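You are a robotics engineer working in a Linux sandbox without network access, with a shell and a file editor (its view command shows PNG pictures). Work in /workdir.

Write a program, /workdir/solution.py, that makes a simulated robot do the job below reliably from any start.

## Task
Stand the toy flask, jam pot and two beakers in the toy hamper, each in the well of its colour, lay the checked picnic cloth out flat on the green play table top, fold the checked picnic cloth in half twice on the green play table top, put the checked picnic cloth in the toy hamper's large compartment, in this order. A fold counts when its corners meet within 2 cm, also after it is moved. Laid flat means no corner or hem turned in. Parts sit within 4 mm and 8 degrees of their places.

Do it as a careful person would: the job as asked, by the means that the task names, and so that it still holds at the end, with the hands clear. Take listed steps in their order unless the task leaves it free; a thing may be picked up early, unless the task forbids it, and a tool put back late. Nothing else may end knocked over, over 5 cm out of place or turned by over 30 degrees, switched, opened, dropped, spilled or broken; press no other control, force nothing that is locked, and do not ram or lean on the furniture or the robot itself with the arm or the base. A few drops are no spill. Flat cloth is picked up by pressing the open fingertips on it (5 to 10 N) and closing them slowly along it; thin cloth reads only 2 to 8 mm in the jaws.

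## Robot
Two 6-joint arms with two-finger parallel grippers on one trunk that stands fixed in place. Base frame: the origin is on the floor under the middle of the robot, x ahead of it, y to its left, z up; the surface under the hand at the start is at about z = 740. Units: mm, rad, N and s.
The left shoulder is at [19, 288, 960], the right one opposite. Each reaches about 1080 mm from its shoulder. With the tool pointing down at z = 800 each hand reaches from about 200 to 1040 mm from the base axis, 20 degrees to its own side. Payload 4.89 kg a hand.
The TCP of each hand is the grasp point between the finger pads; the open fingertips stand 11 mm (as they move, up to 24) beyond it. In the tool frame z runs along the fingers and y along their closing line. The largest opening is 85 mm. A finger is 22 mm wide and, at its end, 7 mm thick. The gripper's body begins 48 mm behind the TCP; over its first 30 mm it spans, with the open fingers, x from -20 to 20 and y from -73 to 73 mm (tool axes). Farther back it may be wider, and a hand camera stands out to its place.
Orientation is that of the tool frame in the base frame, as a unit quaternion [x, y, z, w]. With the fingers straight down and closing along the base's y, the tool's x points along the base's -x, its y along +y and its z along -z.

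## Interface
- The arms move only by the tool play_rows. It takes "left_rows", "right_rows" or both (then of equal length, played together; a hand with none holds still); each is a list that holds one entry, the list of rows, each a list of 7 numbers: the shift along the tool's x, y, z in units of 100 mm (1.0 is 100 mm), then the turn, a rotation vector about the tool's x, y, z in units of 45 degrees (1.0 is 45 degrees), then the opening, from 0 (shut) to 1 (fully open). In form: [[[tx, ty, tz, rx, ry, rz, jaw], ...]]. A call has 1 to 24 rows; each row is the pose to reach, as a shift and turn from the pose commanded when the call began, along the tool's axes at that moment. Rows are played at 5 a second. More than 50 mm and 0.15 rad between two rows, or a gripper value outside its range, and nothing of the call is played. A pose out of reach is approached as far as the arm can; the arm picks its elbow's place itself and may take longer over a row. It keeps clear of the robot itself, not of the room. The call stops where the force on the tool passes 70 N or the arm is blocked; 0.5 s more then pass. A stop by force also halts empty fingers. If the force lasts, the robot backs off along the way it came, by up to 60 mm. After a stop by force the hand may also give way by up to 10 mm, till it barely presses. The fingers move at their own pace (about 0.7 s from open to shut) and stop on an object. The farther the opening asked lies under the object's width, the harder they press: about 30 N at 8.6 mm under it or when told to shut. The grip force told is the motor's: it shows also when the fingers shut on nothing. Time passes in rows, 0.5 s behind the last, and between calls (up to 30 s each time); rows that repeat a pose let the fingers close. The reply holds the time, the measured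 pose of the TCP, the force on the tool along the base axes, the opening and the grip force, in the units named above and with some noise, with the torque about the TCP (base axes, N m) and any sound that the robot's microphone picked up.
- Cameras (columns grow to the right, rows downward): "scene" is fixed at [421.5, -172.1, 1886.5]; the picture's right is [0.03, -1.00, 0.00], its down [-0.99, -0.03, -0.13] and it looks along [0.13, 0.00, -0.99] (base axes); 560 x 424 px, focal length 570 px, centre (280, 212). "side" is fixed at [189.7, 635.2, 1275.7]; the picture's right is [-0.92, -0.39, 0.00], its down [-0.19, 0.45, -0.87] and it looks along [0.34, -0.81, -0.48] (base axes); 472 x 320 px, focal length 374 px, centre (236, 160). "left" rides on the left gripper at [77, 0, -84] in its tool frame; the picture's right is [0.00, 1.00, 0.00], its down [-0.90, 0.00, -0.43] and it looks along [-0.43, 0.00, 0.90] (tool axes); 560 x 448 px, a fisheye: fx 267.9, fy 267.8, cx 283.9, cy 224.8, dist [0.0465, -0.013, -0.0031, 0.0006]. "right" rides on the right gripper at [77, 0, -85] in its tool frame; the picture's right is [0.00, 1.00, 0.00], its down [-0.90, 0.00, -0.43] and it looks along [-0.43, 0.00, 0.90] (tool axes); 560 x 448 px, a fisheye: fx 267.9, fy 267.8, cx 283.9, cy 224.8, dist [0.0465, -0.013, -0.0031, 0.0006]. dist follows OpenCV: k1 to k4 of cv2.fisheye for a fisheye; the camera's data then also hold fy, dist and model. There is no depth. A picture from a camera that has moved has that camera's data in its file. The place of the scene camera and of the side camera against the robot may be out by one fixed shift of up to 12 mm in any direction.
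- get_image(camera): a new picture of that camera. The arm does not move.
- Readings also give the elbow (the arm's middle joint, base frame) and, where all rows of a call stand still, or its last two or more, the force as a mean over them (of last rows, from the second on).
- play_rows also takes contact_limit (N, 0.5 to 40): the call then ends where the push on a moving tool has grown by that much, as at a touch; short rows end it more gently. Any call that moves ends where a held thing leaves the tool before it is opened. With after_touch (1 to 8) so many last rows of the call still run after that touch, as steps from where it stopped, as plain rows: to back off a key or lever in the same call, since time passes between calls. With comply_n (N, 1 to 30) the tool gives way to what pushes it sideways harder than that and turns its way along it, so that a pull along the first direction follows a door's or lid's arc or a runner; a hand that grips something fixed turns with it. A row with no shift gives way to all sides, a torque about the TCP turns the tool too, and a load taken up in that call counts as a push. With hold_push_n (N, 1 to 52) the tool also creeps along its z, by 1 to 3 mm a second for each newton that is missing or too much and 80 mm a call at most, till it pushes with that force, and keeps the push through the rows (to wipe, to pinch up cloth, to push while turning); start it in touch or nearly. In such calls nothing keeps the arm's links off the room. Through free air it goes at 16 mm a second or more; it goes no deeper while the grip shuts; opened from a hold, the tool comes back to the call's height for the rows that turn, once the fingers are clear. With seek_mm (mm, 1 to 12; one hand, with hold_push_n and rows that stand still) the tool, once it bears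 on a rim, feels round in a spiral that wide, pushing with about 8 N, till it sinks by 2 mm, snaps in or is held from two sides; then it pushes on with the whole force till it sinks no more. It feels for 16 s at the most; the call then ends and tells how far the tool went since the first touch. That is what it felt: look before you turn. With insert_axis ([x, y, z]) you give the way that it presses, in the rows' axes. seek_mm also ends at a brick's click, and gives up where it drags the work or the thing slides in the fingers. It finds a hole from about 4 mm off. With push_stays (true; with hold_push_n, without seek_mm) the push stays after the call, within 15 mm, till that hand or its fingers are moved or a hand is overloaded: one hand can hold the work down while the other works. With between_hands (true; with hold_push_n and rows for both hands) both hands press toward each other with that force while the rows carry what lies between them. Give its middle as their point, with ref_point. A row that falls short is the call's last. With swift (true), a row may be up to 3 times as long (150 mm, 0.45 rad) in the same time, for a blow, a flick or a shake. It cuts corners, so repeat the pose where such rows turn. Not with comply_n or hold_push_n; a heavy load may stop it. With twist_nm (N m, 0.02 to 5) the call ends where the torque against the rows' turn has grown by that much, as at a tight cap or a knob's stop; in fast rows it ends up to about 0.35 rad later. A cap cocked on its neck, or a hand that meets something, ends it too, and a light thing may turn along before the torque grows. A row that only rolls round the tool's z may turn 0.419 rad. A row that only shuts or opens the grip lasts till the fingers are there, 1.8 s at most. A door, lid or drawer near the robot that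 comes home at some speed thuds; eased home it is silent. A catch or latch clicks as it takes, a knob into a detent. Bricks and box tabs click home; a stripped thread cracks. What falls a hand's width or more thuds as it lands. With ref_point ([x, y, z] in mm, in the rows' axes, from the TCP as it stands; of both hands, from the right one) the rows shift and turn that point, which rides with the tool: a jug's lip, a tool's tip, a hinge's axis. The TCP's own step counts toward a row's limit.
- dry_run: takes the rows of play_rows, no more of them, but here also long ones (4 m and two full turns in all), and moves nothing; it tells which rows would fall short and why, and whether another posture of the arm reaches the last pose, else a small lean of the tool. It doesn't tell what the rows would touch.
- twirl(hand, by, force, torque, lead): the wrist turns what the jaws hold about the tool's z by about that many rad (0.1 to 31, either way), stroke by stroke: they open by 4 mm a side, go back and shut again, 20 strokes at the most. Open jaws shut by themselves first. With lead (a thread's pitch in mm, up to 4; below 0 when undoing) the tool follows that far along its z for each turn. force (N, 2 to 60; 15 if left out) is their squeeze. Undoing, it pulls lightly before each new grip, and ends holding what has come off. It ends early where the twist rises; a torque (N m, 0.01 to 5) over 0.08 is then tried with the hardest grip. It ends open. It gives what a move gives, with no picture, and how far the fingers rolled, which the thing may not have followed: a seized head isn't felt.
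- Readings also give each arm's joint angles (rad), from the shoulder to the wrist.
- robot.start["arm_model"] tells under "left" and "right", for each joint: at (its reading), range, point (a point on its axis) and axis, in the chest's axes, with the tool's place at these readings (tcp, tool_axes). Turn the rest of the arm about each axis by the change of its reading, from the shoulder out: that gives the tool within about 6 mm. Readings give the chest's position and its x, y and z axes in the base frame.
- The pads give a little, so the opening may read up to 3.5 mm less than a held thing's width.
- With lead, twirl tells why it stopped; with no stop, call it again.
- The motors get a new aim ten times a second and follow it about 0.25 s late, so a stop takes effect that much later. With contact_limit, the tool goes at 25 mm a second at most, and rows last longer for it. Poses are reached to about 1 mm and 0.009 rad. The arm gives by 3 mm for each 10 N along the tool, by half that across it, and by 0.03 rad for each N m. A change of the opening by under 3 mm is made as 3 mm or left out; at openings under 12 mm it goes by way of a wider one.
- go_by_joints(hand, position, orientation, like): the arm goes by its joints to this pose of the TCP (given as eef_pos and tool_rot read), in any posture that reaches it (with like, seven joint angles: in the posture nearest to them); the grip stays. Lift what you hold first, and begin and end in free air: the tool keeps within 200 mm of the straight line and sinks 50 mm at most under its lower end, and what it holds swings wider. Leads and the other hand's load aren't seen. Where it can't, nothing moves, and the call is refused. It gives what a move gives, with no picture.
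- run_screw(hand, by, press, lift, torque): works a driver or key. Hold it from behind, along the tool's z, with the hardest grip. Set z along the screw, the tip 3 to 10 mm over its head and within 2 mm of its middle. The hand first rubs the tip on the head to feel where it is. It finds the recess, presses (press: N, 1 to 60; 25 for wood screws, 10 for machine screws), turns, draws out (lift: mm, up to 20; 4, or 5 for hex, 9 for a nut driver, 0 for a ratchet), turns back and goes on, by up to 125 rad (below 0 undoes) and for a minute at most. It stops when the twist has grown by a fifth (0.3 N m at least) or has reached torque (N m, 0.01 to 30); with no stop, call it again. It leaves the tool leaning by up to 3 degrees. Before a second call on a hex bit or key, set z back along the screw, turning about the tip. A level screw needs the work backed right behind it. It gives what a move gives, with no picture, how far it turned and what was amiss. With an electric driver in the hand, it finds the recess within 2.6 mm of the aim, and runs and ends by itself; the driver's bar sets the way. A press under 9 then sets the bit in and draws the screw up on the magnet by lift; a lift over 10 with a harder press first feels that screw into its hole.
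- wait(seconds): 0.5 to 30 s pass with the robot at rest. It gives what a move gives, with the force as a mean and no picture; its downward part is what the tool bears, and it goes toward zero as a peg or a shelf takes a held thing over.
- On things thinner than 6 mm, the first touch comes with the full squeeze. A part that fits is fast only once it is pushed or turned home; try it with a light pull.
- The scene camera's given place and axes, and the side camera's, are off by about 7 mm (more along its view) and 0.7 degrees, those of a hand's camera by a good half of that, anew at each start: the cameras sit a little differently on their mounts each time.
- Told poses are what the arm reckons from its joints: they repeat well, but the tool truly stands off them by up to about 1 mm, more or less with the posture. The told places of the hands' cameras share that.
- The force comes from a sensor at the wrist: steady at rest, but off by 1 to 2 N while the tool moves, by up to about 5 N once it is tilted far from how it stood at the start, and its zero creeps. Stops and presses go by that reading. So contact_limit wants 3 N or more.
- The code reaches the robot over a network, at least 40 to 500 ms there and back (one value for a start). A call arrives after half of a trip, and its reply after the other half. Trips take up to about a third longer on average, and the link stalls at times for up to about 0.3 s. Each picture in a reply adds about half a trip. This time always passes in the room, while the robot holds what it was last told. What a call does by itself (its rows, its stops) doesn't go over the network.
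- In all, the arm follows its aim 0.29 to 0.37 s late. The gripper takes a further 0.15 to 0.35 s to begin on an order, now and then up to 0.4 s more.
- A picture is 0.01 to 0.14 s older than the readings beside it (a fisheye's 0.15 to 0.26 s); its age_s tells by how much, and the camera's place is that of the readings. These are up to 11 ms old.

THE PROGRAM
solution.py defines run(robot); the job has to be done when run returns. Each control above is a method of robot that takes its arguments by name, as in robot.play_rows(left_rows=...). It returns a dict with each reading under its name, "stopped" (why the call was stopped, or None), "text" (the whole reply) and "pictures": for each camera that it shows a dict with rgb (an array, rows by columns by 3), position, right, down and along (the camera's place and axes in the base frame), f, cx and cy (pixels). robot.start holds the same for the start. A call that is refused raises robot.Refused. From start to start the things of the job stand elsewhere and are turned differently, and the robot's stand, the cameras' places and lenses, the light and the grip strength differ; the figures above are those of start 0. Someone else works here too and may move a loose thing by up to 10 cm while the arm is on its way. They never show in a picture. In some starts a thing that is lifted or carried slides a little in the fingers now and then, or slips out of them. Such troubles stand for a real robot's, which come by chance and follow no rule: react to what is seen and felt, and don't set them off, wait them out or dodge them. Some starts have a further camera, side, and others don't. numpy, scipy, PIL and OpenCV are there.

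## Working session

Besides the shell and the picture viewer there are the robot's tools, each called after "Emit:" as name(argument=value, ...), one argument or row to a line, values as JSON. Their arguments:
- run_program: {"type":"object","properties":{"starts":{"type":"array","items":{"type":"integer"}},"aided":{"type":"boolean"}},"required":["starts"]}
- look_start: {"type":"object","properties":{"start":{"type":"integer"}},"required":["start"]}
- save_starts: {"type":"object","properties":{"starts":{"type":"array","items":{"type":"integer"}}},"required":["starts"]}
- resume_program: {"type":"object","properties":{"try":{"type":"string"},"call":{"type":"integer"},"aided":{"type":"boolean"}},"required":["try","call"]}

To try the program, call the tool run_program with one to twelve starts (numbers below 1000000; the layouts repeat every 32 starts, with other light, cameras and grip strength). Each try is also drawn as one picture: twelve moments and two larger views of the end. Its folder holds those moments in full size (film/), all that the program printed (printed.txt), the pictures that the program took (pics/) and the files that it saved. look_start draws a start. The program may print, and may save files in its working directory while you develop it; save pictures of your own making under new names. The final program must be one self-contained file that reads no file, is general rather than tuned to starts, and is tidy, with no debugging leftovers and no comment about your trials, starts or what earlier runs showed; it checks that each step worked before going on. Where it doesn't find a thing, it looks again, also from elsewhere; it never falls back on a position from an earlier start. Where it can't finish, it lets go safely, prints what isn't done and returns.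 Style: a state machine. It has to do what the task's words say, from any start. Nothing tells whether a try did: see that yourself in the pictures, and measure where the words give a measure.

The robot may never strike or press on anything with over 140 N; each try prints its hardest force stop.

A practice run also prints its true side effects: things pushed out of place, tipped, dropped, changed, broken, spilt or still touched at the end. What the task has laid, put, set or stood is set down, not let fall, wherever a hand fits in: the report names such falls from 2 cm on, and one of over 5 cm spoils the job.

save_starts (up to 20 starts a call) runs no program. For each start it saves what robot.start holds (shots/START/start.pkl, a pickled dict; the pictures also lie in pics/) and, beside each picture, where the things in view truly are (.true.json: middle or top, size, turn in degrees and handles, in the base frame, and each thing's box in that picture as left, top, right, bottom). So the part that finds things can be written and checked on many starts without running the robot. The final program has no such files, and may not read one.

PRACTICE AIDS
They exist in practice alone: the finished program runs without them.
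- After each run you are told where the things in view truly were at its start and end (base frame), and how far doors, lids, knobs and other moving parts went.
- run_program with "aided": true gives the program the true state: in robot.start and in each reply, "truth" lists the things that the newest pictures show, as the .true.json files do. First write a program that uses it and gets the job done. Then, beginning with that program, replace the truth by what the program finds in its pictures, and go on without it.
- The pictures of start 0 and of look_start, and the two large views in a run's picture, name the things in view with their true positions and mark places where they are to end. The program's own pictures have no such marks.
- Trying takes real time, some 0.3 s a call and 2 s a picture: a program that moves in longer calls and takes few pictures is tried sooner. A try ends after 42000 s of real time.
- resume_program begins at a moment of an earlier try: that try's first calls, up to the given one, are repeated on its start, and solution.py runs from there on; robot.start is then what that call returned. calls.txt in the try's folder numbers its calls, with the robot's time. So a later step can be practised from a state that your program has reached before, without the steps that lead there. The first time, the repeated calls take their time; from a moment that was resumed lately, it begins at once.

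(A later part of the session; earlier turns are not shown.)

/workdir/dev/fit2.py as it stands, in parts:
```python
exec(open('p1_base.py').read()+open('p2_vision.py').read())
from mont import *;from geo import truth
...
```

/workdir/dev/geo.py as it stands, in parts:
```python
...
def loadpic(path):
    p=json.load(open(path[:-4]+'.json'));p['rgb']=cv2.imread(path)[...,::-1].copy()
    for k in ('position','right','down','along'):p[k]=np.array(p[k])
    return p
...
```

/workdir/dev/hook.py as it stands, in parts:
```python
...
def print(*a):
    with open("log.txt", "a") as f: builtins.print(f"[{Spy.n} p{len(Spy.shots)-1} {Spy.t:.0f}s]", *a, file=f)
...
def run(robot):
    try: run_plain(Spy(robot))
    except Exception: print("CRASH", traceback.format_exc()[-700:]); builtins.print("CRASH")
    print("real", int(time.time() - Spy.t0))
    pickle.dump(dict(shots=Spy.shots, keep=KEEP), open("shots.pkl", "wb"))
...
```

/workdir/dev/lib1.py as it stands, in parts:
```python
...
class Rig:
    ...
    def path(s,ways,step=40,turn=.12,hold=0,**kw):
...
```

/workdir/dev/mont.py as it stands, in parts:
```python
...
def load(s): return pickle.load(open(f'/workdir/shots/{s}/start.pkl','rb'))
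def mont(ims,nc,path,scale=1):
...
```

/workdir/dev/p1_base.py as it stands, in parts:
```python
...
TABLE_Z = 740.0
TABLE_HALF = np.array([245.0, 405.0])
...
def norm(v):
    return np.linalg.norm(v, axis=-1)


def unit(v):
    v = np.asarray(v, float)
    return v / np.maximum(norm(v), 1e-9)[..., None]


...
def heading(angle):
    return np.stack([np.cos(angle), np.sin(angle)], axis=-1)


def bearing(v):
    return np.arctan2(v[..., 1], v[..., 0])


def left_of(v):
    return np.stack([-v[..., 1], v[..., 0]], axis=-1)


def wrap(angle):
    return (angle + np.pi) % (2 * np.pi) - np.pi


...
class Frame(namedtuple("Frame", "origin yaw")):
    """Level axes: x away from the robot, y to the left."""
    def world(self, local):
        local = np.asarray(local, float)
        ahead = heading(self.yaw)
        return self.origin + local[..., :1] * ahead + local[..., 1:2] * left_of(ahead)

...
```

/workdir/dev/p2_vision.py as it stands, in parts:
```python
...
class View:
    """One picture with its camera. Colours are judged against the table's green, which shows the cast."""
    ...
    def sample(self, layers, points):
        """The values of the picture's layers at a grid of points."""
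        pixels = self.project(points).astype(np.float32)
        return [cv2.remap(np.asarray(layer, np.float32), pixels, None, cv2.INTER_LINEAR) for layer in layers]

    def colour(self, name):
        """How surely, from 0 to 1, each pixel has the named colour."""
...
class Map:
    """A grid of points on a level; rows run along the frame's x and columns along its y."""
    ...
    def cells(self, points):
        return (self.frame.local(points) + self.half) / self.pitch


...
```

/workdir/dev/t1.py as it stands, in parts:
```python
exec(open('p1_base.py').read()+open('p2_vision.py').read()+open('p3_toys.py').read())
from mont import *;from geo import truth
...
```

```bash
cd /workdir/dev; cat lib1.py e3.py; cat mp.py mont.py geo.py; ls ../runs; cat ../shots/0/pics/*scene*.true.json 2>/dev/null | head -c 3000; ls ../shots/0 ../shots/0/pics
```

```text
import time, pickle, json
import numpy as np, cv2
from scipy.spatial.transform import Rotation as Rot
np.set_printoptions(precision=1,suppress=True,linewidth=200)
HANDS=('left','right')
DOWN=np.array([[-1.,0,0],[0,1,0],[0,0,-1]])
T0=time.time()
def log(*a):
    with open('log.txt','a') as f: print(*a,file=f)
def Rz(a): return Rot.from_rotvec([0,0,a]).as_matrix()
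def Rv(v): return Rot.from_rotvec(v).as_matrix()
def down(yaw=0.,tilt=0.): return Rz(yaw)@Rv([0,-tilt,0])@DOWN
def unit(v): v=np.array(v,float); return v/np.linalg.norm(v)
def V(p,z): return np.array([p[0],p[1],z],float)
class Rig:
    def __init__(s,robot):
        s.r=robot; s.last=dict(robot.start); s.jaw={h:min(1,max(0,robot.start.get(h+'_width',85)/85)) if robot.start.get(h+'_grasp_force',0)<5 else 0. for h in HANDS}; s.n=0
    def take(s,rep):
        s.last.update(rep); s.n+=1; return rep
    def pos(s,h): return np.array(s.last[h+'_eef_pos'],float)
    def tip(s,h): return s.pos(h)+24*s.rot(h)[:,2]
    def rot(s,h): return Rot.from_quat(s.last[h+'_tool_rot']).as_matrix()
    def force(s,h): return np.array(s.last[h+'_contact_force'],float)
    def width(s,h): return s.last[h+'_width']
    def play(s,tracks,**kw):
        n=max(len(t) for t in tracks.values())
        for a in range(0,n,24):
            args={}
            for h,t in tracks.items():
                t=list(t)+[t[-1]]*(n-len(t))
                p0,R0=s.pos(h),s.rot(h); rows=[]
                for p,R,j in t[a:a+24]:
                    rows.append([*(R0.T@(p-24*R[:,2]-p0)/100),*(Rot.from_matrix(R0.T@R).as_rotvec()/(np.pi/4)),j])
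                    s.jaw[h]=j
                args[h+'_rows']=[[[round(float(v),5) for v in r] for r in rows]]
            rep=s.take(s.r.play_rows(**args,**kw))
            extra=[l for l in rep['text'].split('\n') if not l.startswith(('left_','right_','time_s','chest','left joints','right joints'))]
            if extra: log('   !',s.n,extra)
            if rep['stopped']: break
        return rep
    def path(s,ways,step=40,turn=.12,hold=0,**kw):
        cur={h:(s.tip(h),s.rot(h),s.jaw[h]) for h in ways[0]}; tr={h:[] for h in cur}
        for goals in ways:
            n=1;g={}
            for h,(p,R,j) in goals.items():
                p0,R0,j0=cur[h]
                p=p0 if p is None else np.array(p,float); R=R0 if R is None else R; j=j0 if j is None else j/85
                w=Rot.from_matrix(R0.T@R).as_rotvec()
                n=max(n,int(np.ceil(np.linalg.norm(p-p0)/step)),int(np.ceil(np.linalg.norm(w)/turn)));g[h]=(p,R,w,j)
            for h,(p,R,w,j) in g.items():
                p0,R0,j0=cur[h]
                tr[h]+=[(p0+(p-p0)*k/n,R0@Rv(w*k/n),j) for k in range(1,n+1)];cur[h]=(p,R,j)
        for h in tr: tr[h]+=[tr[h][-1]]*hold
        return s.play(tr,**kw)
    def move(s,goals,**kw): return s.path([goals],**kw)
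    def go(s,h,p=None,R=None,j=None,**kw): return s.move({h:(p,R,j)},**kw)
    def look(s,cam,tag=None):
        rep=s.take(s.r.get_image(camera=cam)); 
        t=[t for t in rep.get('truth',[]) if 'checked' in t['name'] and 'own_corners' in t]
        if t:
            s.cloth=t[0]; s.c=np.array(t[0]['own_corners'])
            if tag: log('call',s.n,'t',s.last['time_s'],int(time.time()-T0),tag,s.c.astype(int).tolist(),{k:v for k,v in t[0].items() if k not in('name','own_corners','corners','box','centre')})
        return rep['pictures'][cam]
    def show(s,h,tag=''): log('call',s.n,'t',s.last['time_s'],tag,h,s.tip(h),s.force(h),'w',s.width(h),s.last[h+'_grasp_force'])
def pinch(g,goals,w=36,push=6,pic=True):
    g.path([{h:(V(p,810),R,w) for h,(p,R) in goals.items()},{h:(V(p,745+11*abs(R[2,0])),R,w) for h,(p,R) in goals.items()}],hold=1)
    js=[w]*4+list(np.arange(w-6,11,-6))+[0,0,0]
    g.play({h:[(g.tip(h),g.rot(h),j/85) for j in js] for h in goals},hold_push_n=push)
    for h in goals:
        g.show(h,'pinched')
        if pic: g.look(h)
    return all(g.width(h)>.8 for h in goals)
def release(g,hs,w=30,away=(0,0,0)):
    g.move({h:(None,None,w) for h in hs},hold=1)
    g.path([{h:(g.tip(h)+away+[0,0,8],None,None) for h in hs},{h:(g.tip(h)+away+[0,0,70],None,None) for h in hs}],step=20)
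STARTS={512:0,653:2,521:8,616:10,513:13,628:16,531:18,578:19}
def run(robot):
    g=Rig(robot); L,Rr='left','right'
    k=list(STARTS).index(min(STARTS,key=lambda a:abs(a+.5-robot.start['right_eef_pos'][0])))
    ham=np.array([t for t in robot.start['truth'] if t['name']=='toy hamper'][0]['centre']); x0=ham[0]-170; ym=ham[1]-420
    g.look(Rr,'start'); c=g.c
    e=unit(V(c[0]-c[1],0)); a=np.arctan2(e[1],e[0])+np.pi/2; d=Rz(a)@[10,-8,0]
    log('k',k,a)
    for i in range(3):
        if pinch(g,{Rr:(g.c[0]+d,down(a))},30): break
        release(g,[Rr]); g.look(Rr,'miss')
    g.path([{Rr:(g.tip(Rr)+[-20,-30,50],None,None)},{Rr:([c[1][0],min(-440,c[1][1]-200),800],down(0.6),None)}],step=25); g.look('side','pulled')
    for i in range(3):
        if pinch(g,{L:(g.c[1]+[6,-10,0],down(-.3,.15))},30): break
        release(g,[L]); g.look(L,'miss')
    RL,RR=down(-np.pi/2,.3),down(np.pi/2,0)
    two=lambda x,z,s:{L:([x,ym+s/2,z],RL,None),Rr:([x,ym-s/2,z],RR,None)}
    g.path([{h:(g.tip(h)+[0,0,120],None,None) for h in HANDS},two(x0+370,1060,225)],step=35,hold=2); g.look('side','hung')
    g.move(two(x0+370,1060,300),step=2.5,contact_limit=4)
    g.take(robot.wait(seconds=.5));g.show(L);g.show(Rr); g.look('side','taut')
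    s=g.tip(L)[1]-g.tip(Rr)[1]-8; log('span',s)
    g.path([two(x0+370,1040,s),two(x0+100,775,s),two(x0+45,750,s)],step=28); g.look('side','laid')
    release(g,HANDS,30,(-15,0,0))
    def survey(tag):
        g.move({L:([x0+50,ym+330,950],down(-1,.2),None),Rr:([x0+150,ym,1000],down(0.5),85)}); g.look(Rr,tag); g.look('side'); return g.c
    c=survey('flat')
    log('sides',[np.linalg.norm(c[i]-c[i-1]).round() for i in range(4)])
    if g.cloth['lies_open']<.9: return
    near=sorted(np.argsort(c[:,0])[:2],key=lambda i:-c[i,1]); far=sorted(np.argsort(c[:,0])[2:],key=lambda i:-c[i,1])
    def fold(pts,tgt,Rs,ins,w,hgt=.33):
        u={h:unit(V(tgt[h]-pts[h],0)) for h in pts}
        for i in range(2):
            if pinch(g,{h:(pts[h]+u[h]*ins,Rs[h]) for h in pts},w): break
            release(g,list(pts),w); ins+=6
        D=np.mean([np.linalg.norm(tgt[h]-pts[h]) for h in pts]); st={h:g.tip(h) for h in pts}
        ways=[{h:(st[h]+(V(tgt[h]-u[h]*14,st[h][2]+10)-st[h])*(1-np.cos(t))/2+[0,0,D*hgt*np.sin(t)],None,None) for h in pts} for t in np.linspace(0,np.pi,17)[1:]]
        g.path(ways); g.look('side','over'); g.look(Rr)
        release(g,list(pts),30,u[Rr]*12)
    u=unit(V(c[far].mean(0)-c[near].mean(0),0)); v=Rz(np.pi/2)@u; a=np.arctan2(u[1],u[0])
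    ins,w=[(6,30),(22,36),(12,36),(2,36)][k%4]
    if k in (5,6): fold({Rr:c[near].mean(0)},{Rr:c[far].mean(0)},{Rr:down(a+np.pi/2)},ins,w,.25)
    else: fold({L:c[near[0]]-v*20,Rr:c[near[1]]+v*20},{L:c[far[0]]-v*20,Rr:c[far[1]]+v*20},{L:down(a-np.pi/2,.35),Rr:down(a+np.pi/2)},ins,w)
    S=np.linalg.norm(c[far[0]]-c[far[1]])
    c=survey('fold1'); log('err1',np.linalg.norm(c[near]-c[far],axis=1))
    v=unit(V(c[far[0]]-c[far[1]],0));u=Rz(-np.pi/2)@v; a=np.arctan2(u[1],u[0])
    fold({Rr:c[far[1]]-u*S*.22},{Rr:c[far[0]]-u*S*.22},{Rr:down(a)},ins,w+6,.35)
    c=survey('fold2'); log('err2',np.linalg.norm(c[:,None]-c[None],axis=2).max())
    q=c[far[0]]
    if k%2: p=q-u*S*.22-v*10; R=down(a); end=ham+[31,65,0]; st=end+[0,-140,0]
    else: p=q-u*16-v*16; R=down(a-np.pi/4); end=ham+[31+55,55,0]; st=end+[-120,-120,0]
    g.go(L,[450,350,1000],down(0))
    pinch(g,{Rr:(p,R)},50)
    g.path([{Rr:(V(p+(st-end)*.7,880),None,None)},{Rr:(V(p+(st-end)*.7,1040),None,None)},{Rr:(V(st,1040),None,None)}],step=30); g.look('side','carried')
    g.path([{Rr:(V(st,760+np.linalg.norm(st-end)),None,None)},{Rr:(V(end,758),None,None)}],step=20); g.look('side','in')
    release(g,[Rr],30); g.go(Rr,V(ham,950),down(0),85); g.look(Rr,'end'); g.look('side');c=g.c
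    log('err3',np.linalg.norm(c[:,None]-c[None],axis=2).max())
import sys,glob,cv2
from mont import mont
nc=int(sys.argv[1]); sc=float(sys.argv[2])
fs=[]
for a in sys.argv[3:]:
    r,s,ks=a.split(':')
    al=sorted(f for f in glob.glob(f'/workdir/runs/{int(r):03d}_start{s}/pics/*.png') if '/000_' not in f)
    for k in ks.split(','):
        if k=='all': fs+=al
        elif k[0]=='n': fs+=[f for f in al if f.split('/')[-1].startswith('%03d'%int(k[1:]))]
        elif k[0]=='f': fs+=sorted(glob.glob(f'/workdir/runs/{int(r):03d}_start{s}/{k[1:]}*.png'))
        elif '..' in k: a,b=k.split('..');fs+=al[int(a):int(b) if b else None]
        else: fs.append(al[int(k)])
ims=[]
for f in fs:
    im=cv2.imread(f)[...,::-1].copy();cv2.putText(im,f.split('/')[3][9:]+':'+f.split('/')[-1][:-4],(5,22),0,.7,(255,255,0),2);ims.append(im)
mont(ims,nc,'/workdir/dev/m.png',sc)
import pickle,cv2,numpy as np,json
def load(s): return pickle.load(open(f'/workdir/shots/{s}/start.pkl','rb'))
def mont(ims,nc,path,scale=1):
    h=max(i.shape[0] for i in ims);w=max(i.shape[1] for i in ims)
    nr=(len(ims)+nc-1)//nc
    o=np.zeros((nr*h,nc*w,3),np.uint8)
    for k,i in enumerate(ims):
        if i.ndim==2:i=np.dstack([i]*3)
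        o[k//nc*h:k//nc*h+i.shape[0],k%nc*w:k%nc*w+i.shape[1]]=i
    if scale!=1:o=cv2.resize(o,None,fx=scale,fy=scale,interpolation=cv2.INTER_AREA if scale<1 else cv2.INTER_CUBIC)
    cv2.imwrite(path,o[...,::-1])
if __name__=='__main__':
    for b in (0,1):
        mont([load(s)['pictures']['scene']['rgb'] for s in range(b*10,b*10+9)],3,f'/workdir/dev/sc{b}.png')
    for s in range(20):
        d=load(s)
        print('==',s,d['left_eef_pos'],d['right_eef_pos'],d['chest position'],list(d['pictures']),d['pictures']['scene']['position'],d['pictures']['scene']['f'],d['pictures']['left']['f'])
        for t in json.load(open(f'/workdir/shots/{s}/pics/000_scene.true.json'))['things']:
            t.pop('box',None);t.pop('corners',None);print('  ',*t.values())
import numpy as np, cv2, json
def project(p, P):
    P=np.asarray(P,float); d=P-np.asarray(p['position'])
    x=d@np.asarray(p['right']);y=d@np.asarray(p['down']);z=d@np.asarray(p['along'])
    if p.get('model')=='fisheye':
        r=np.hypot(x,y);t=np.arctan2(r,z);k=p['dist']
        td=t*(1+k[0]*t**2+k[1]*t**4+k[2]*t**6+k[3]*t**8)
        s=td/np.maximum(r,1e-9)
        return np.stack([p['cx']+p['f']*x*s,p['cy']+p['fy']*y*s],-1)
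    return np.stack([p['cx']+p['f']*x/z,p['cy']+p['f']*y/z],-1)
def ortho(p,c,half,z,res=1.0):
    n=int(2*half/res)
    a=(np.arange(n)-n/2+.5)*res
    X=c[0]-a[:,None]+0*a[None];Y=c[1]-a[None]+0*a[:,None]
    uv=project(p,np.stack([X,Y,X*0+z],-1)).astype(np.float32)
    return cv2.remap(p['rgb'],uv[...,0],uv[...,1],cv2.INTER_CUBIC)
def truth(s,cam='scene'):
    return json.load(open(f'/workdir/shots/{s}/pics/000_{cam}.true.json'))['things']
def loadpic(path):
    p=json.load(open(path[:-4]+'.json'));p['rgb']=cv2.imread(path)[...,::-1].copy()
    for k in ('position','right','down','along'):p[k]=np.array(p[k])
    return p
def rays(p,uv):
    uv=np.asarray(uv,float)
    x=(uv[...,0]-p['cx'])/p['f'];y=(uv[...,1]-p['cy'])/p.get('fy',p['f']);z=np.ones_like(x)
    if p.get('model')=='fisheye':
        td=np.hypot(x,y);t=td.copy();k=p['dist']
        for _ in range(10): t=td/(1+k[0]*t**2+k[1]*t**4+k[2]*t**6+k[3]*t**8)
        s=np.sin(t)/np.maximum(td,1e-9);x,y,z=x*s,y*s,np.cos(t)
    d=x[...,None]*p['right']+y[...,None]*p['down']+z[...,None]*p['along']
    return d/np.linalg.norm(d,axis=-1,keepdims=True)
def hit(p,uv,z,ax=2):
    d=rays(p,uv);return p['position']+d*((z-p['position'][ax])/d[...,ax])[...,None]
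002_start0
003_start0
003_start10
003_start13
003_start18
004_start0
004_start10
004_start13
004_start16
004_start18
004_start19
004_start2
004_start8
006_start0
006_start1
006_start14
006_start15
006_start22
006_start29
006_start3
006_start4
006_start5
006_start6
006_start7
006_start9
{"time_s": 0.0, "things": [{"name": "toy flask", "centre": [512.0, -102.0, 781.0], "size": [32.0, 32.0, 82.0], "yaw": -81.0, "tilt": 0, "foot_top_z": [740.0, 822.0], "box": [234, 230, 252, 248]}, {"name": "toy beaker", "centre": [659.0, -127.0, 765.0], "size": [35.0, 34.0, 50.0], "yaw": -69.0, "tilt": 0, "foot_top_z": [740.0, 790.0], "box": [250, 156, 268, 177]}, {"name": "toy beaker", "centre": [632.0, -62.0, 765.0], "size": [35.0, 34.0, 50.0], "yaw": 62.0, "tilt": 0, "foot_top_z": [740.0, 790.0], "box": [216, 168, 235, 188]}, {"name": "toy jam pot", "centre": [704.0, -64.0, 764.0], "size": [34.0, 34.0, 48.0], "yaw": 19.0, "tilt": 0, "foot_top_z": [740.0, 788.0], "box": [219, 133, 238, 155]}, {"name": "checked picnic cloth", "centre": [604.0, -351.0, 759.0], "corners": [[539.0, -383.0, 755.0], [663.0, -477.0, 743.0], [655.0, -279.0, 751.0], [530.0, -272.0, 741.0]], "top_z": 799.0, "own_corners": [[525.0, -363.0, 743.0], [530.0, -272.0, 741.0], [571.0, -286.0, 742.0], [663.0, -477.0, 743.0]], "lies_open": 0.23, "box": [329, 165, 426, 240]}, {"name": "green play table top", "top": [675.0, -185.0, 740.0], "size": [810.0, 490.0], "yaw": 90.0}, {"name": "toy hamper's large compartment", "top": [631.0, 83.0, 744.0], "size": [192.0, 188.0], "yaw": 90.0}, {"name": "toy hamper", "centre": [600.0, 83.0, 755.0], "size": [200.0, 260.0, 30.0], "yaw": -90.0, "tilt": 0, "foot_top_z": [740.0, 770.0], "box": [99, 128, 207, 260]}]}../shots/0:
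pics
start.pkl

../shots/0/pics:
000_left.json
000_left.png
000_left.true.json
000_right.json
000_right.png
000_right.true.json
000_scene.json
000_scene.png
000_scene.true.json
000_side.json
000_side.png
000_side.true.json
```

View /workdir/start0/pics/000_scene.png

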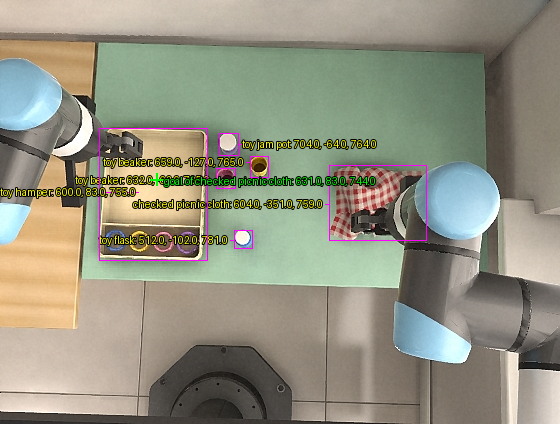

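```bash
cd /workdir/dev; ls ../runs/004_start0/pics/*.png | xargs -n1 basename | tr '\n' ' '; cat e2.py; grep -h laid ../runs/004_start*/log.txt | cut -c1-200 | head
```

```text
000_left.png 000_right.png 000_scene.png 000_side.png 001_right.png 005_right.png 007_side.png 011_left.png 013_side.png def pinch(g,h,p,yaw,w=36):
    g.go(h,[p[0],p[1],830],down(yaw),w)
    g.go(h,[p[0],p[1],775],down(yaw),w)
    g.go(h,[p[0],p[1],750],None,None,step=5,contact_limit=5)
    P,R=g.pos(h),g.rot(h)
    g.play({h:[(P,R,j/85) for j in [w,w*.7,w*.4,0,0]]},hold_push_n=7); g.show(h,'pinched')
def run(robot):
    g=Rig(robot); t0=time.time(); h='right'
    v=int(robot.start['right_eef_pos'][0])%2
    g.look('right'); c=np.array(g.cloth['own_corners'])
    t=time.time();robot.wait(seconds=3);print('wait3',time.time()-t)
    d=np.array(g.cloth['centre'])-c[1];d[2]=0;d/=np.linalg.norm(d)
    a=np.arctan2(d[1],d[0])
    yaw=a+np.pi/2 if v==0 else a
    print('variant',v,a)
    pinch(g,h,c[1]+d*(14 if v==0 else 22),yaw); print(time.time()-t0)
    S=np.array([790,-450,1165.]);E=np.array([470,-200,785.]);b=np.arctan2(*(S-E)[1::-1])
    for k,dy in enumerate((0,-np.pi if v==0 else np.pi/2)):
        R=down(yaw+b-a+dy)
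        if k==0: g.go(h,g.pos(h)+[30,-30,250])
        g.go(h,S,R,hold=3,turn=.145);g.look('side')
        g.go(h,E,R,step=30);g.look('scene');g.look(h);g.look('side');print(time.time()-t0)
    g.go(h,None,None,40,hold=2)
    g.go(h,g.pos(h)+[0,0,60]);g.go(h,[620,-320,1000],down(0),85);g.look(h)
call 22 t 41.0 499 laid [[405, -508, 752], [451, -532, 756], [549, -468, 741], [583, -398, 746]] {'top_z': 785.0, 'lies_open': 0.23}
```

```bash
cd /workdir/dev; for d in ../runs/003* ../runs/004*; do echo $d $(ls $d/pics/*.png | xargs -n1 basename | grep -v ^000 | sed 's/.png//' | tr '\n' ' '); done; python3 mp.py 4 0.75 3:0:1,3,4,-1 3:10:1,3,4,-1 3:13:1,3,4,-1
```

```text
../runs/003_start0 001_right 012_side 014_scene 015_right 016_side
../runs/003_start10 001_right 012_side 015_scene 016_right 017_side
../runs/003_start13 001_right 011_side 014_scene 015_right 016_side 018_side 021_scene 022_right 023_side 028_right
../runs/003_start18 001_right 012_side 014_scene 015_right 016_side 018_side 021_scene 022_right 023_side 028_right
../runs/004_start0 001_right 005_right 007_side 011_left 013_side
../runs/004_start10 001_right 005_right 007_side 011_left 015_left 019_left 022_left 026_left 030_left 033_side
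../runs/004_start13 001_right 005_right 007_side 011_left 015_left 018_left 022_left 026_left 029_left 031_side
../runs/004_start16 001_right 005_right 007_side 011_left 015_left 019_left 022_left 026_left 030_left 032_side
../runs/004_start18 001_right 005_right 007_side 011_left 015_left 019_left 022_left 026_left 029_left 032_side
../runs/004_start19 001_right 005_right 007_side 011_left 015_left 019_left 022_left 026_left 030_left 032_side
../runs/004_start2 001_right 005_right 007_side 011_left 015_left 018_left 021_side 025_side 027_side 033_right 034_side
../runs/004_start8 001_right 005_right 007_side 011_left 015_left 019_left 022_left 026_left 028_side
```

View /workdir/dev/m.png

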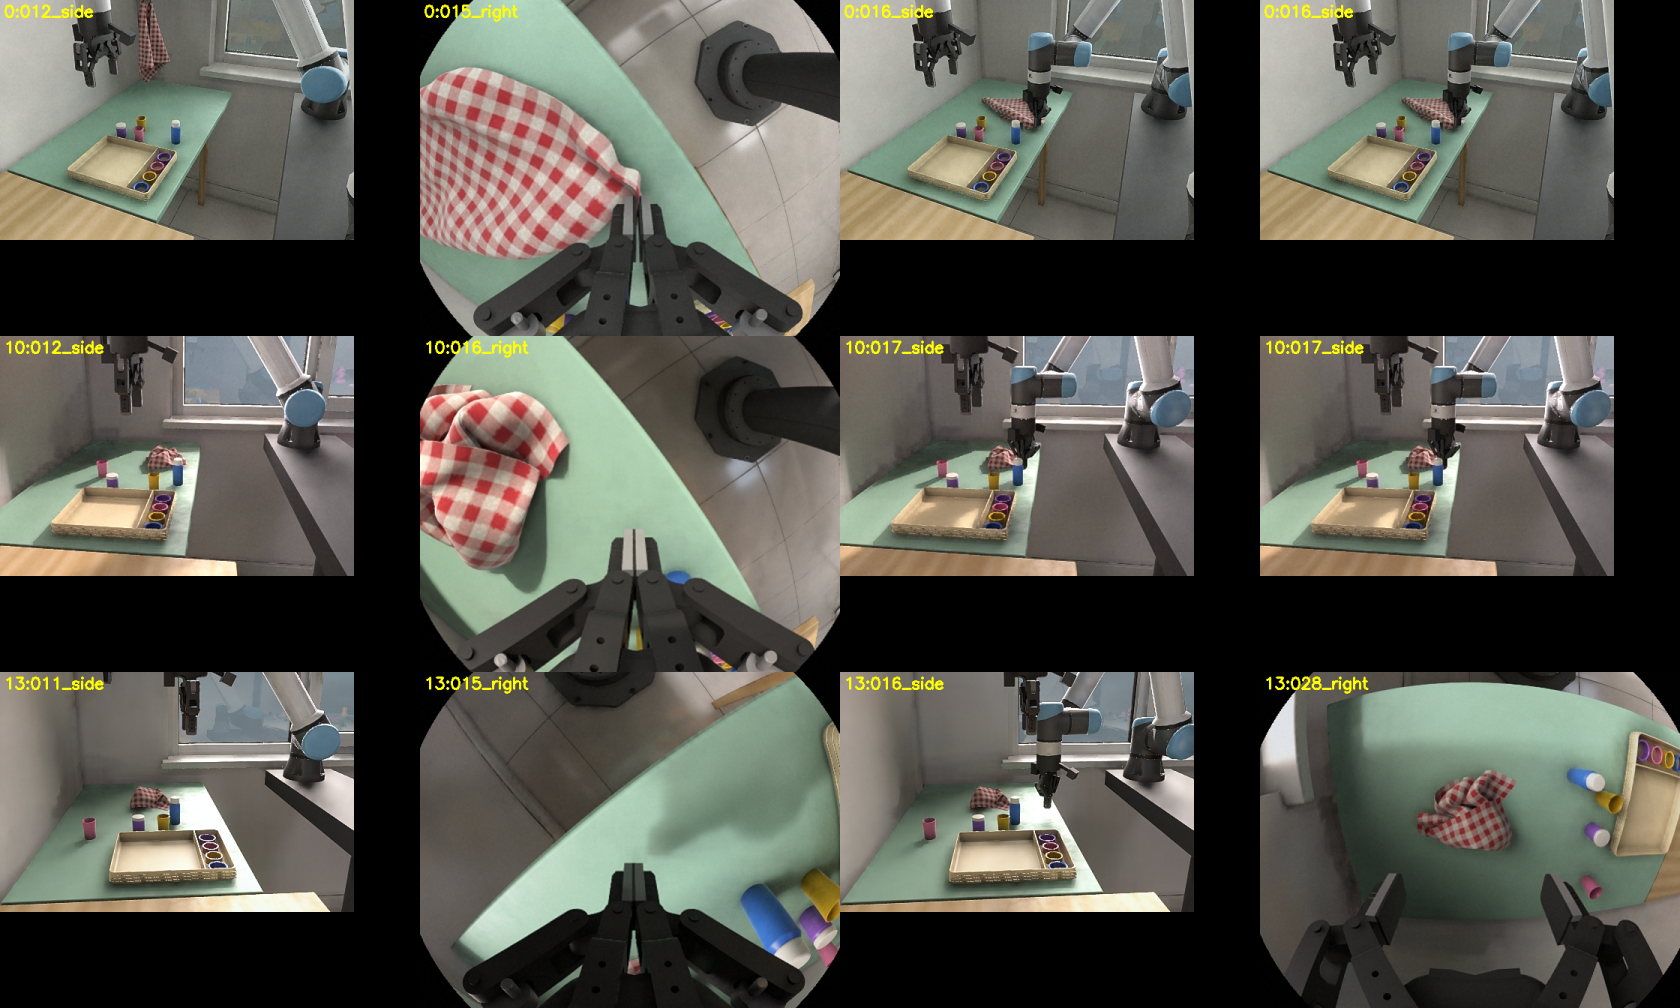

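```bash
cd /workdir/dev; cat > p4_cloth.py <<'EOF'


# ---------------------------------------------------------------------------------------- the cloth

Corner = namedtuple("Corner", "point sides angle hems")


class Cloth:
    """The cloth's outline on a level as one view shows it, and the corners of that outline."""

    PITCH = 1.25

    def __init__(self, view, table, z=TABLE_Z + 2):
        self.grid = grid = Map(table, TABLE_HALF + 60, self.PITCH, z)
        red, green, clear, shade = view.sample([view.colour("red"), view.green, view.clear, view.red], grid.points)
        checks = cv2.morphologyEx((red * clear > 0.5).astype(np.uint8), cv2.MORPH_OPEN, self.brush(2))
        body = cv2.morphologyEx(checks, cv2.MORPH_CLOSE, self.brush(13))
        body = self.largest(cv2.morphologyEx(body, cv2.MORPH_OPEN, self.brush(4)))
        mask = cv2.dilate(body, self.brush(16)) & (green < 0.5) & (clear > 0.5)
        self.mask = self.largest(cv2.morphologyEx(mask, cv2.MORPH_OPEN, self.brush(2)))
        self.area = float(self.mask.sum()) * self.PITCH ** 2
        self.whole = self.area > 4000 and clear[cv2.dilate(self.mask, self.brush(5)) > 0].min() > 0.5
        if not self.area:
            return
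        contour = cv2.findContours(self.mask, cv2.RETR_EXTERNAL, cv2.CHAIN_APPROX_NONE)[0][0][:, 0, ::-1]
        lengths = np.cumsum(norm(contour - np.roll(contour, 1, axis=0))) * self.PITCH
        self.outline = grid.world(np.column_stack([np.interp(np.arange(1, lengths[-1], 1.05), lengths, c) for c in contour.T]))
        self.centre = grid.world(np.argwhere(self.mask).mean(axis=0))
        slope = cv2.Scharr(shade, -1, 0, 1) + 1j * cv2.Scharr(shade, -1, 1, 0)
        weave = slope ** 4 / (np.abs(slope) ** 3 + 1e-6) * cv2.erode(self.mask, self.brush(4))
        real, imaginary, weight = (cv2.GaussianBlur(part.astype(np.float32), (0, 0), 6 / self.PITCH)
                                   for part in (weave.real, weave.imag, np.abs(weave)))
        self.weave = (real + 1j * imaginary) / (weight + 1e-6)
        self.corners = self.find_corners()

    def brush(self, radius):
        return cv2.getStructuringElement(cv2.MORPH_ELLIPSE, (2 * int(radius / self.PITCH) + 1,) * 2)

    @staticmethod
    def largest(mask):
        contours = cv2.findContours(mask, cv2.RETR_EXTERNAL, cv2.CHAIN_APPROX_SIMPLE)[0]
        return cv2.drawContours(0 * mask, sorted(contours, key=cv2.contourArea)[-1:], -1, 1, -1)

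    def hem_likeness(self, points, direction):
        """1 where the checks run along the direction, as they do at a hem; -1 where they cross it diagonally."""
        rows, columns = np.clip(np.round(self.grid.cells(points)).astype(int), 0, np.array(self.mask.shape) - 1).T
        return float(np.mean(self.weave[rows, columns] * np.exp(-4j * (bearing(direction) - self.grid.frame.yaw))).real)

    def find_corners(self):
        outline = self.outline
        bend = wrap(bearing(np.roll(outline, -22, axis=0) - outline) - bearing(outline - np.roll(outline, 22, axis=0)))
        bend = np.mean([np.roll(bend, shift) for shift in range(-3, 4)], axis=0)
        corners = []
        while bend.max() > 0.5:
            index = int(bend.argmax())
            bend[np.arange(index - 24, index + 25) % len(bend)] = 0
            runs = [outline[(index + way * np.arange(5, 34)) % len(outline)] for way in (-1, 1)]
            sides = [unit(np.polyfit(np.arange(len(run)), run, 1)[0]) for run in runs]
            angle = np.arccos(np.clip(sides[0] @ sides[1], -1, 1))
            point = outline[index]
            if 0.6 < angle < 2.2:
                normals = left_of(np.array(sides))
                crossing = np.linalg.solve(normals, [normal @ run.mean(axis=0) for normal, run in zip(normals, runs)])
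                point = crossing if norm(crossing - point) < 7 else point
            corners.append(Corner(point, sides, angle, [self.hem_likeness(run, side) for run, side in zip(runs, sides)]))
        return corners
EOF
cat > vc.py <<'EOF'
# view cloth perception: python3 vc.py ncols scale files...
import sys,glob,pickle,time,json
src=''.join(open('/workdir/dev/'+f).read() for f in ('p1_base.py','p2_vision.py','p3_toys.py','p4_cloth.py')); exec(src)
from geo import loadpic; from mont import mont
def draw(view,table,c,half=230,tc=None,tag=''):
    g=Map(Frame(c.centre,0.),(half,half),1.,742)
    im=np.clip(view.sample([view.rgb],g.points)[0],0,255).astype(np.uint8)[::-1,::-1].copy()
    px=lambda p:tuple(int(round(v)) for v in (2*half-g.cells(p))[::-1])
    for p in c.outline[::3]: cv2.circle(im,px(p),0,(0,0,255),-1)
    for k in c.corners:
        for s,h in zip(k.sides,k.hems): cv2.line(im,px(k.point),px(k.point+30*s),(255,255,0) if h>.5 else (0,0,0),2)
        cv2.putText(im,'%d/%d/%d'%(np.degrees(k.angle),k.hems[0]*10,k.hems[1]*10),px(k.point-unit(k.sides[0]+k.sides[1])*20+[0,30]),0,.45,(0,0,160),1)
    if tc is not None:
        for i,p in enumerate(tc): cv2.circle(im,px(p),4,(255,0,255),1); cv2.putText(im,str(i),px(np.array(p[:2])+[4,-4]),0,.5,(255,0,255),2)
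    cv2.putText(im,tag,(4,16),0,.55,(255,255,0),2)
    return im
if __name__=='__main__':
    ims=[]
    for f in sys.argv[3:]:
        s=int(f.split('_start')[1].split('/')[0]) if '_start' in f else int(f.split('shots/')[1].split('/')[0])
        T=json.load(open(f'/workdir/shots/{s%32}/pics/000_scene.true.json'))['things']
        table=Frame(np.array([t for t in T if 'table top' in t['name']][0]['top'][:2]),0.)
        tc=[t for t in T if t['name']=='checked picnic cloth']; tc=tc[0]['own_corners'] if tc and ('000_' in f or '001_' in f) else None
        v=View(loadpic(f)); t=time.time(); c=Cloth(v,table); print(s,int(c.area),c.whole,round(time.time()-t,2),end='; ')
        if c.area: ims.append(draw(v,table,c,170,tc,str(s)))
    mont(ims,int(sys.argv[1]),'/workdir/dev/m.png',float(sys.argv[2]))
EOF
python3 vc.py 5 1 ../runs/003_start13/pics/028_right.png ../runs/003_start18/pics/028_right.png ../runs/004_start2/pics/033_right.png $(for s in 0 1 2 3 5 6 8 9 10 11 12 16; do echo ../shots/$s/pics/000_right.png; done)
```

```text
13 19531 True 0.21; 18 35773 True 0.19; 2 19565 True 0.18; 0 20434 True 0.18; 1 23496 True 0.18; 2 18148 True 0.16; 3 21500 True 0.17; 5 22184 True 0.16; 6 20910 False 0.17; 8 15157 False 0.17; 9 21956 False 0.17; 10 19660 True 0.16; 11 22578 True 0.18; 12 25387 True 0.17; 16 18381 True 0.18; 
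```

View /workdir/dev/m.png

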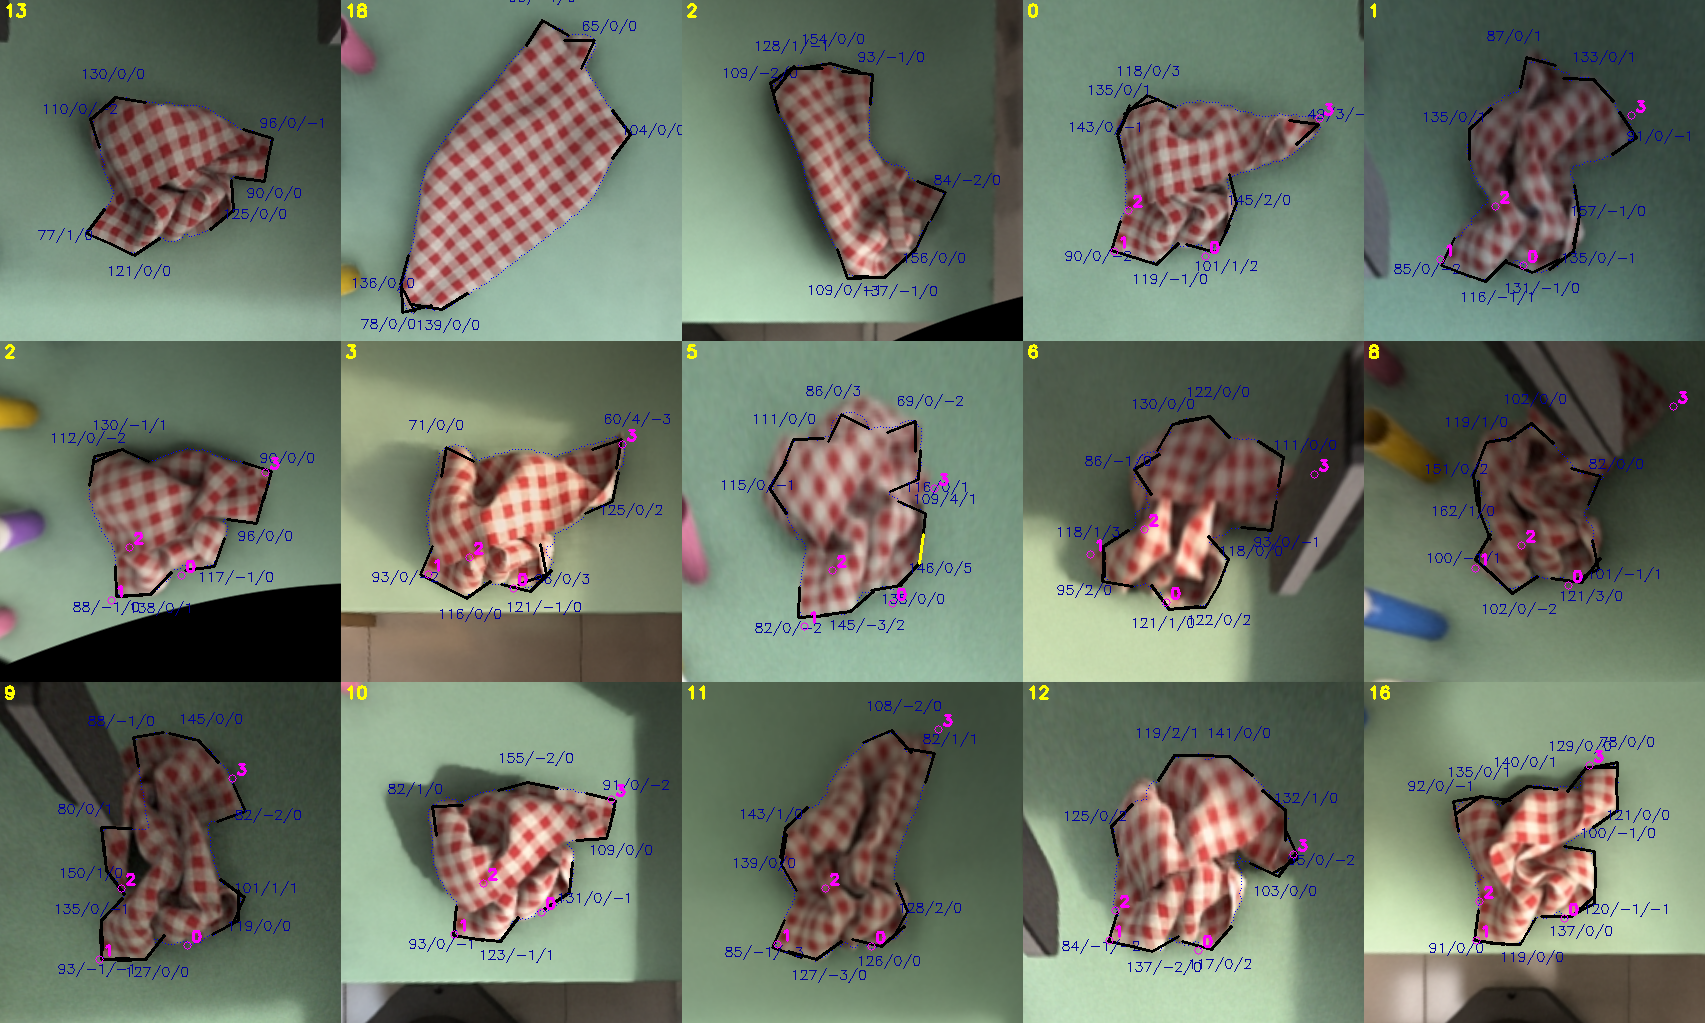

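```bash
cd /workdir/dev; python3 - <<'EOF'
s=open('p4_cloth.py').read()
s=s.replace('''        slope = cv2.Scharr(shade, -1, 0, 1) + 1j * cv2.Scharr(shade, -1, 1, 0)
        weave = slope ** 4 / (np.abs(slope) ** 3 + 1e-6) * cv2.erode(self.mask, self.brush(4))
''','''        (xx, xy), (_, yy) = (np.gradient(slope) for slope in np.gradient(cv2.GaussianBlur(shade, (0, 0), 2.5 / self.PITCH)))
        curvature = xx - yy + 2j * xy
        weave = curvature ** 2 / (np.abs(curvature) + 1e-9) * cv2.erode(self.mask, self.brush(5))
''').replace("(weight + 1e-6)","(weight + 1e-9)")
open('p4_cloth.py','w').write(s)
EOF
python3 vc.py 5 1 ../runs/003_start13/pics/028_right.png ../runs/003_start18/pics/028_right.png ../runs/004_start2/pics/033_right.png $(for s in 0 1 2 3 10 12 16; do echo ../shots/$s/pics/000_right.png; done)
```

```text
13 19531 True 0.25; 18 35773 True 0.19; 2 19565 True 0.17; 0 20434 True 0.2; 1 23496 True 0.16; 2 18148 True 0.16; 3 21500 True 0.17; 10 19660 True 0.16; 12 25387 True 0.16; 16 18381 True 0.16; 
```

View /workdir/dev/m.png

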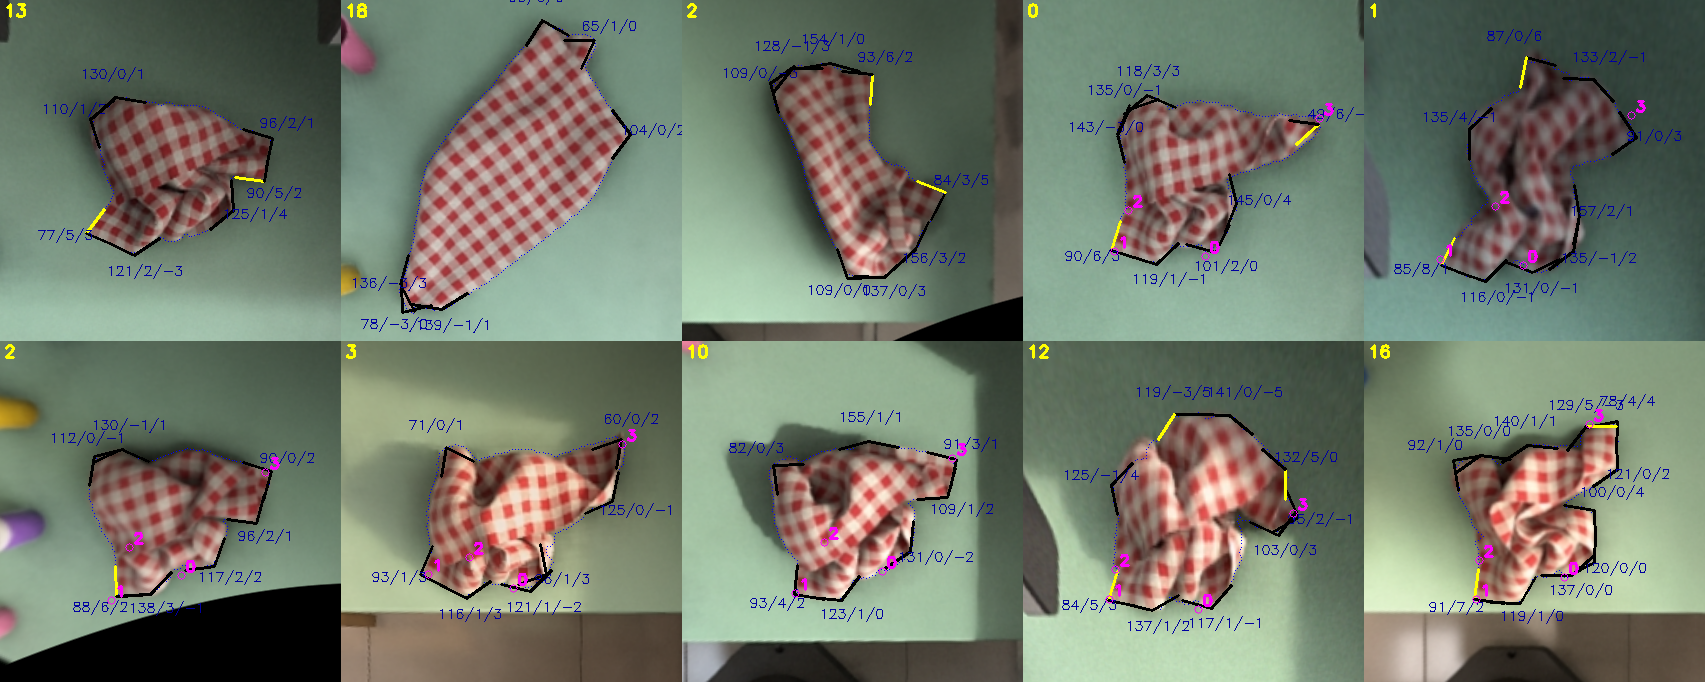

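```bash
cd /workdir/dev; python3 - <<'EOF'
s=open('p4_cloth.py').read()
a=s.index("        (xx, xy), (_, yy)"); b=s.index("        self.corners = self.find_corners()")
s=s[:a]+'''        inner = cv2.erode(self.mask, self.brush(2)) > 0
        self.spots, self.whiteness = grid.points[inner][:, :2], np.exp(-shade[inner])
'''+s[b:]
a=s.index("        rows, columns = np.clip"); b=s.index("    def find_corners")
s=s[:a]+'''        near = norm(self.spots - points.mean(axis=0)) < 24
        spots, whiteness = self.spots[near], self.whiteness[near]
        if len(spots) < 50:
            return 0.0
        angles = np.linspace(0, np.pi, 36, endpoint=False)
        waves = np.exp(2j * np.pi / CHECK_PERIOD * spots @ heading(bearing(direction) + angles).T)
        power = np.abs((whiteness - whiteness.mean()) @ waves) ** 4
        return float(power @ np.cos(4 * angles) / power.sum())

'''+s[b:]
s=s.replace('Corner = named','CHECK_PERIOD = 20.0\nCorner = named')
open('p4_cloth.py','w').write(s)
EOF
python3 - <<'EOF'
import sys; sys.argv=['x']; sys.path.insert(0,'/workdir/dev')
from vc import *
v=View(loadpic('/workdir/runs/003_start18/pics/028_right.png'))
T=json.load(open(f'/workdir/shots/18/pics/000_scene.true.json'))['things']
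table=Frame(np.array([t for t in T if 'table top' in t['name']][0]['top'][:2]),0.)
c=Cloth(v,table)
best=[]
for P in np.arange(15,28,.5):
    an=np.linspace(0,np.pi,180,endpoint=False)
    w=np.abs((c.whiteness-c.whiteness.mean())[::3]@np.exp(2j*np.pi/P*c.spots[::3]@heading(an).T)); best.append((P,int(w.max())))
print(best)
EOF
python3 vc.py 5 1 ../runs/003_start13/pics/028_right.png ../runs/003_start18/pics/028_right.png ../runs/004_start2/pics/033_right.png $(for s in 0 1 2 3 10 12 16; do echo ../shots/$s/pics/000_right.png; done)
```

```text
[(np.float64(15.0), 67), (np.float64(15.5), 47), (np.float64(16.0), 64), (np.float64(16.5), 110), (np.float64(17.0), 130), (np.float64(17.5), 142), (np.float64(18.0), 204), (np.float64(18.5), 303), (np.float64(19.0), 408), (np.float64(19.5), 476), (np.float64(20.0), 537), (np.float64(20.5), 486), (np.float64(21.0), 426), (np.float64(21.5), 346), (np.float64(22.0), 249), (np.float64(22.5), 156), (np.float64(23.0), 112), (np.float64(23.5), 90), (np.float64(24.0), 87), (np.float64(24.5), 109), (np.float64(25.0), 124), (np.float64(25.5), 123), (np.float64(26.0), 112), (np.float64(26.5), 92), (np.float64(27.0), 79), (np.float64(27.5), 77)]
13 19531 True 0.12; 18 35773 True 0.11; 2 19565 True 0.12; 0 20434 True 0.11; 1 23496 True 0.11; 2 18148 True 0.11; 3 21500 True 0.12; 10 19660 True 0.12; 12 25387 True 0.13; 16 18381 True 0.13; 
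```

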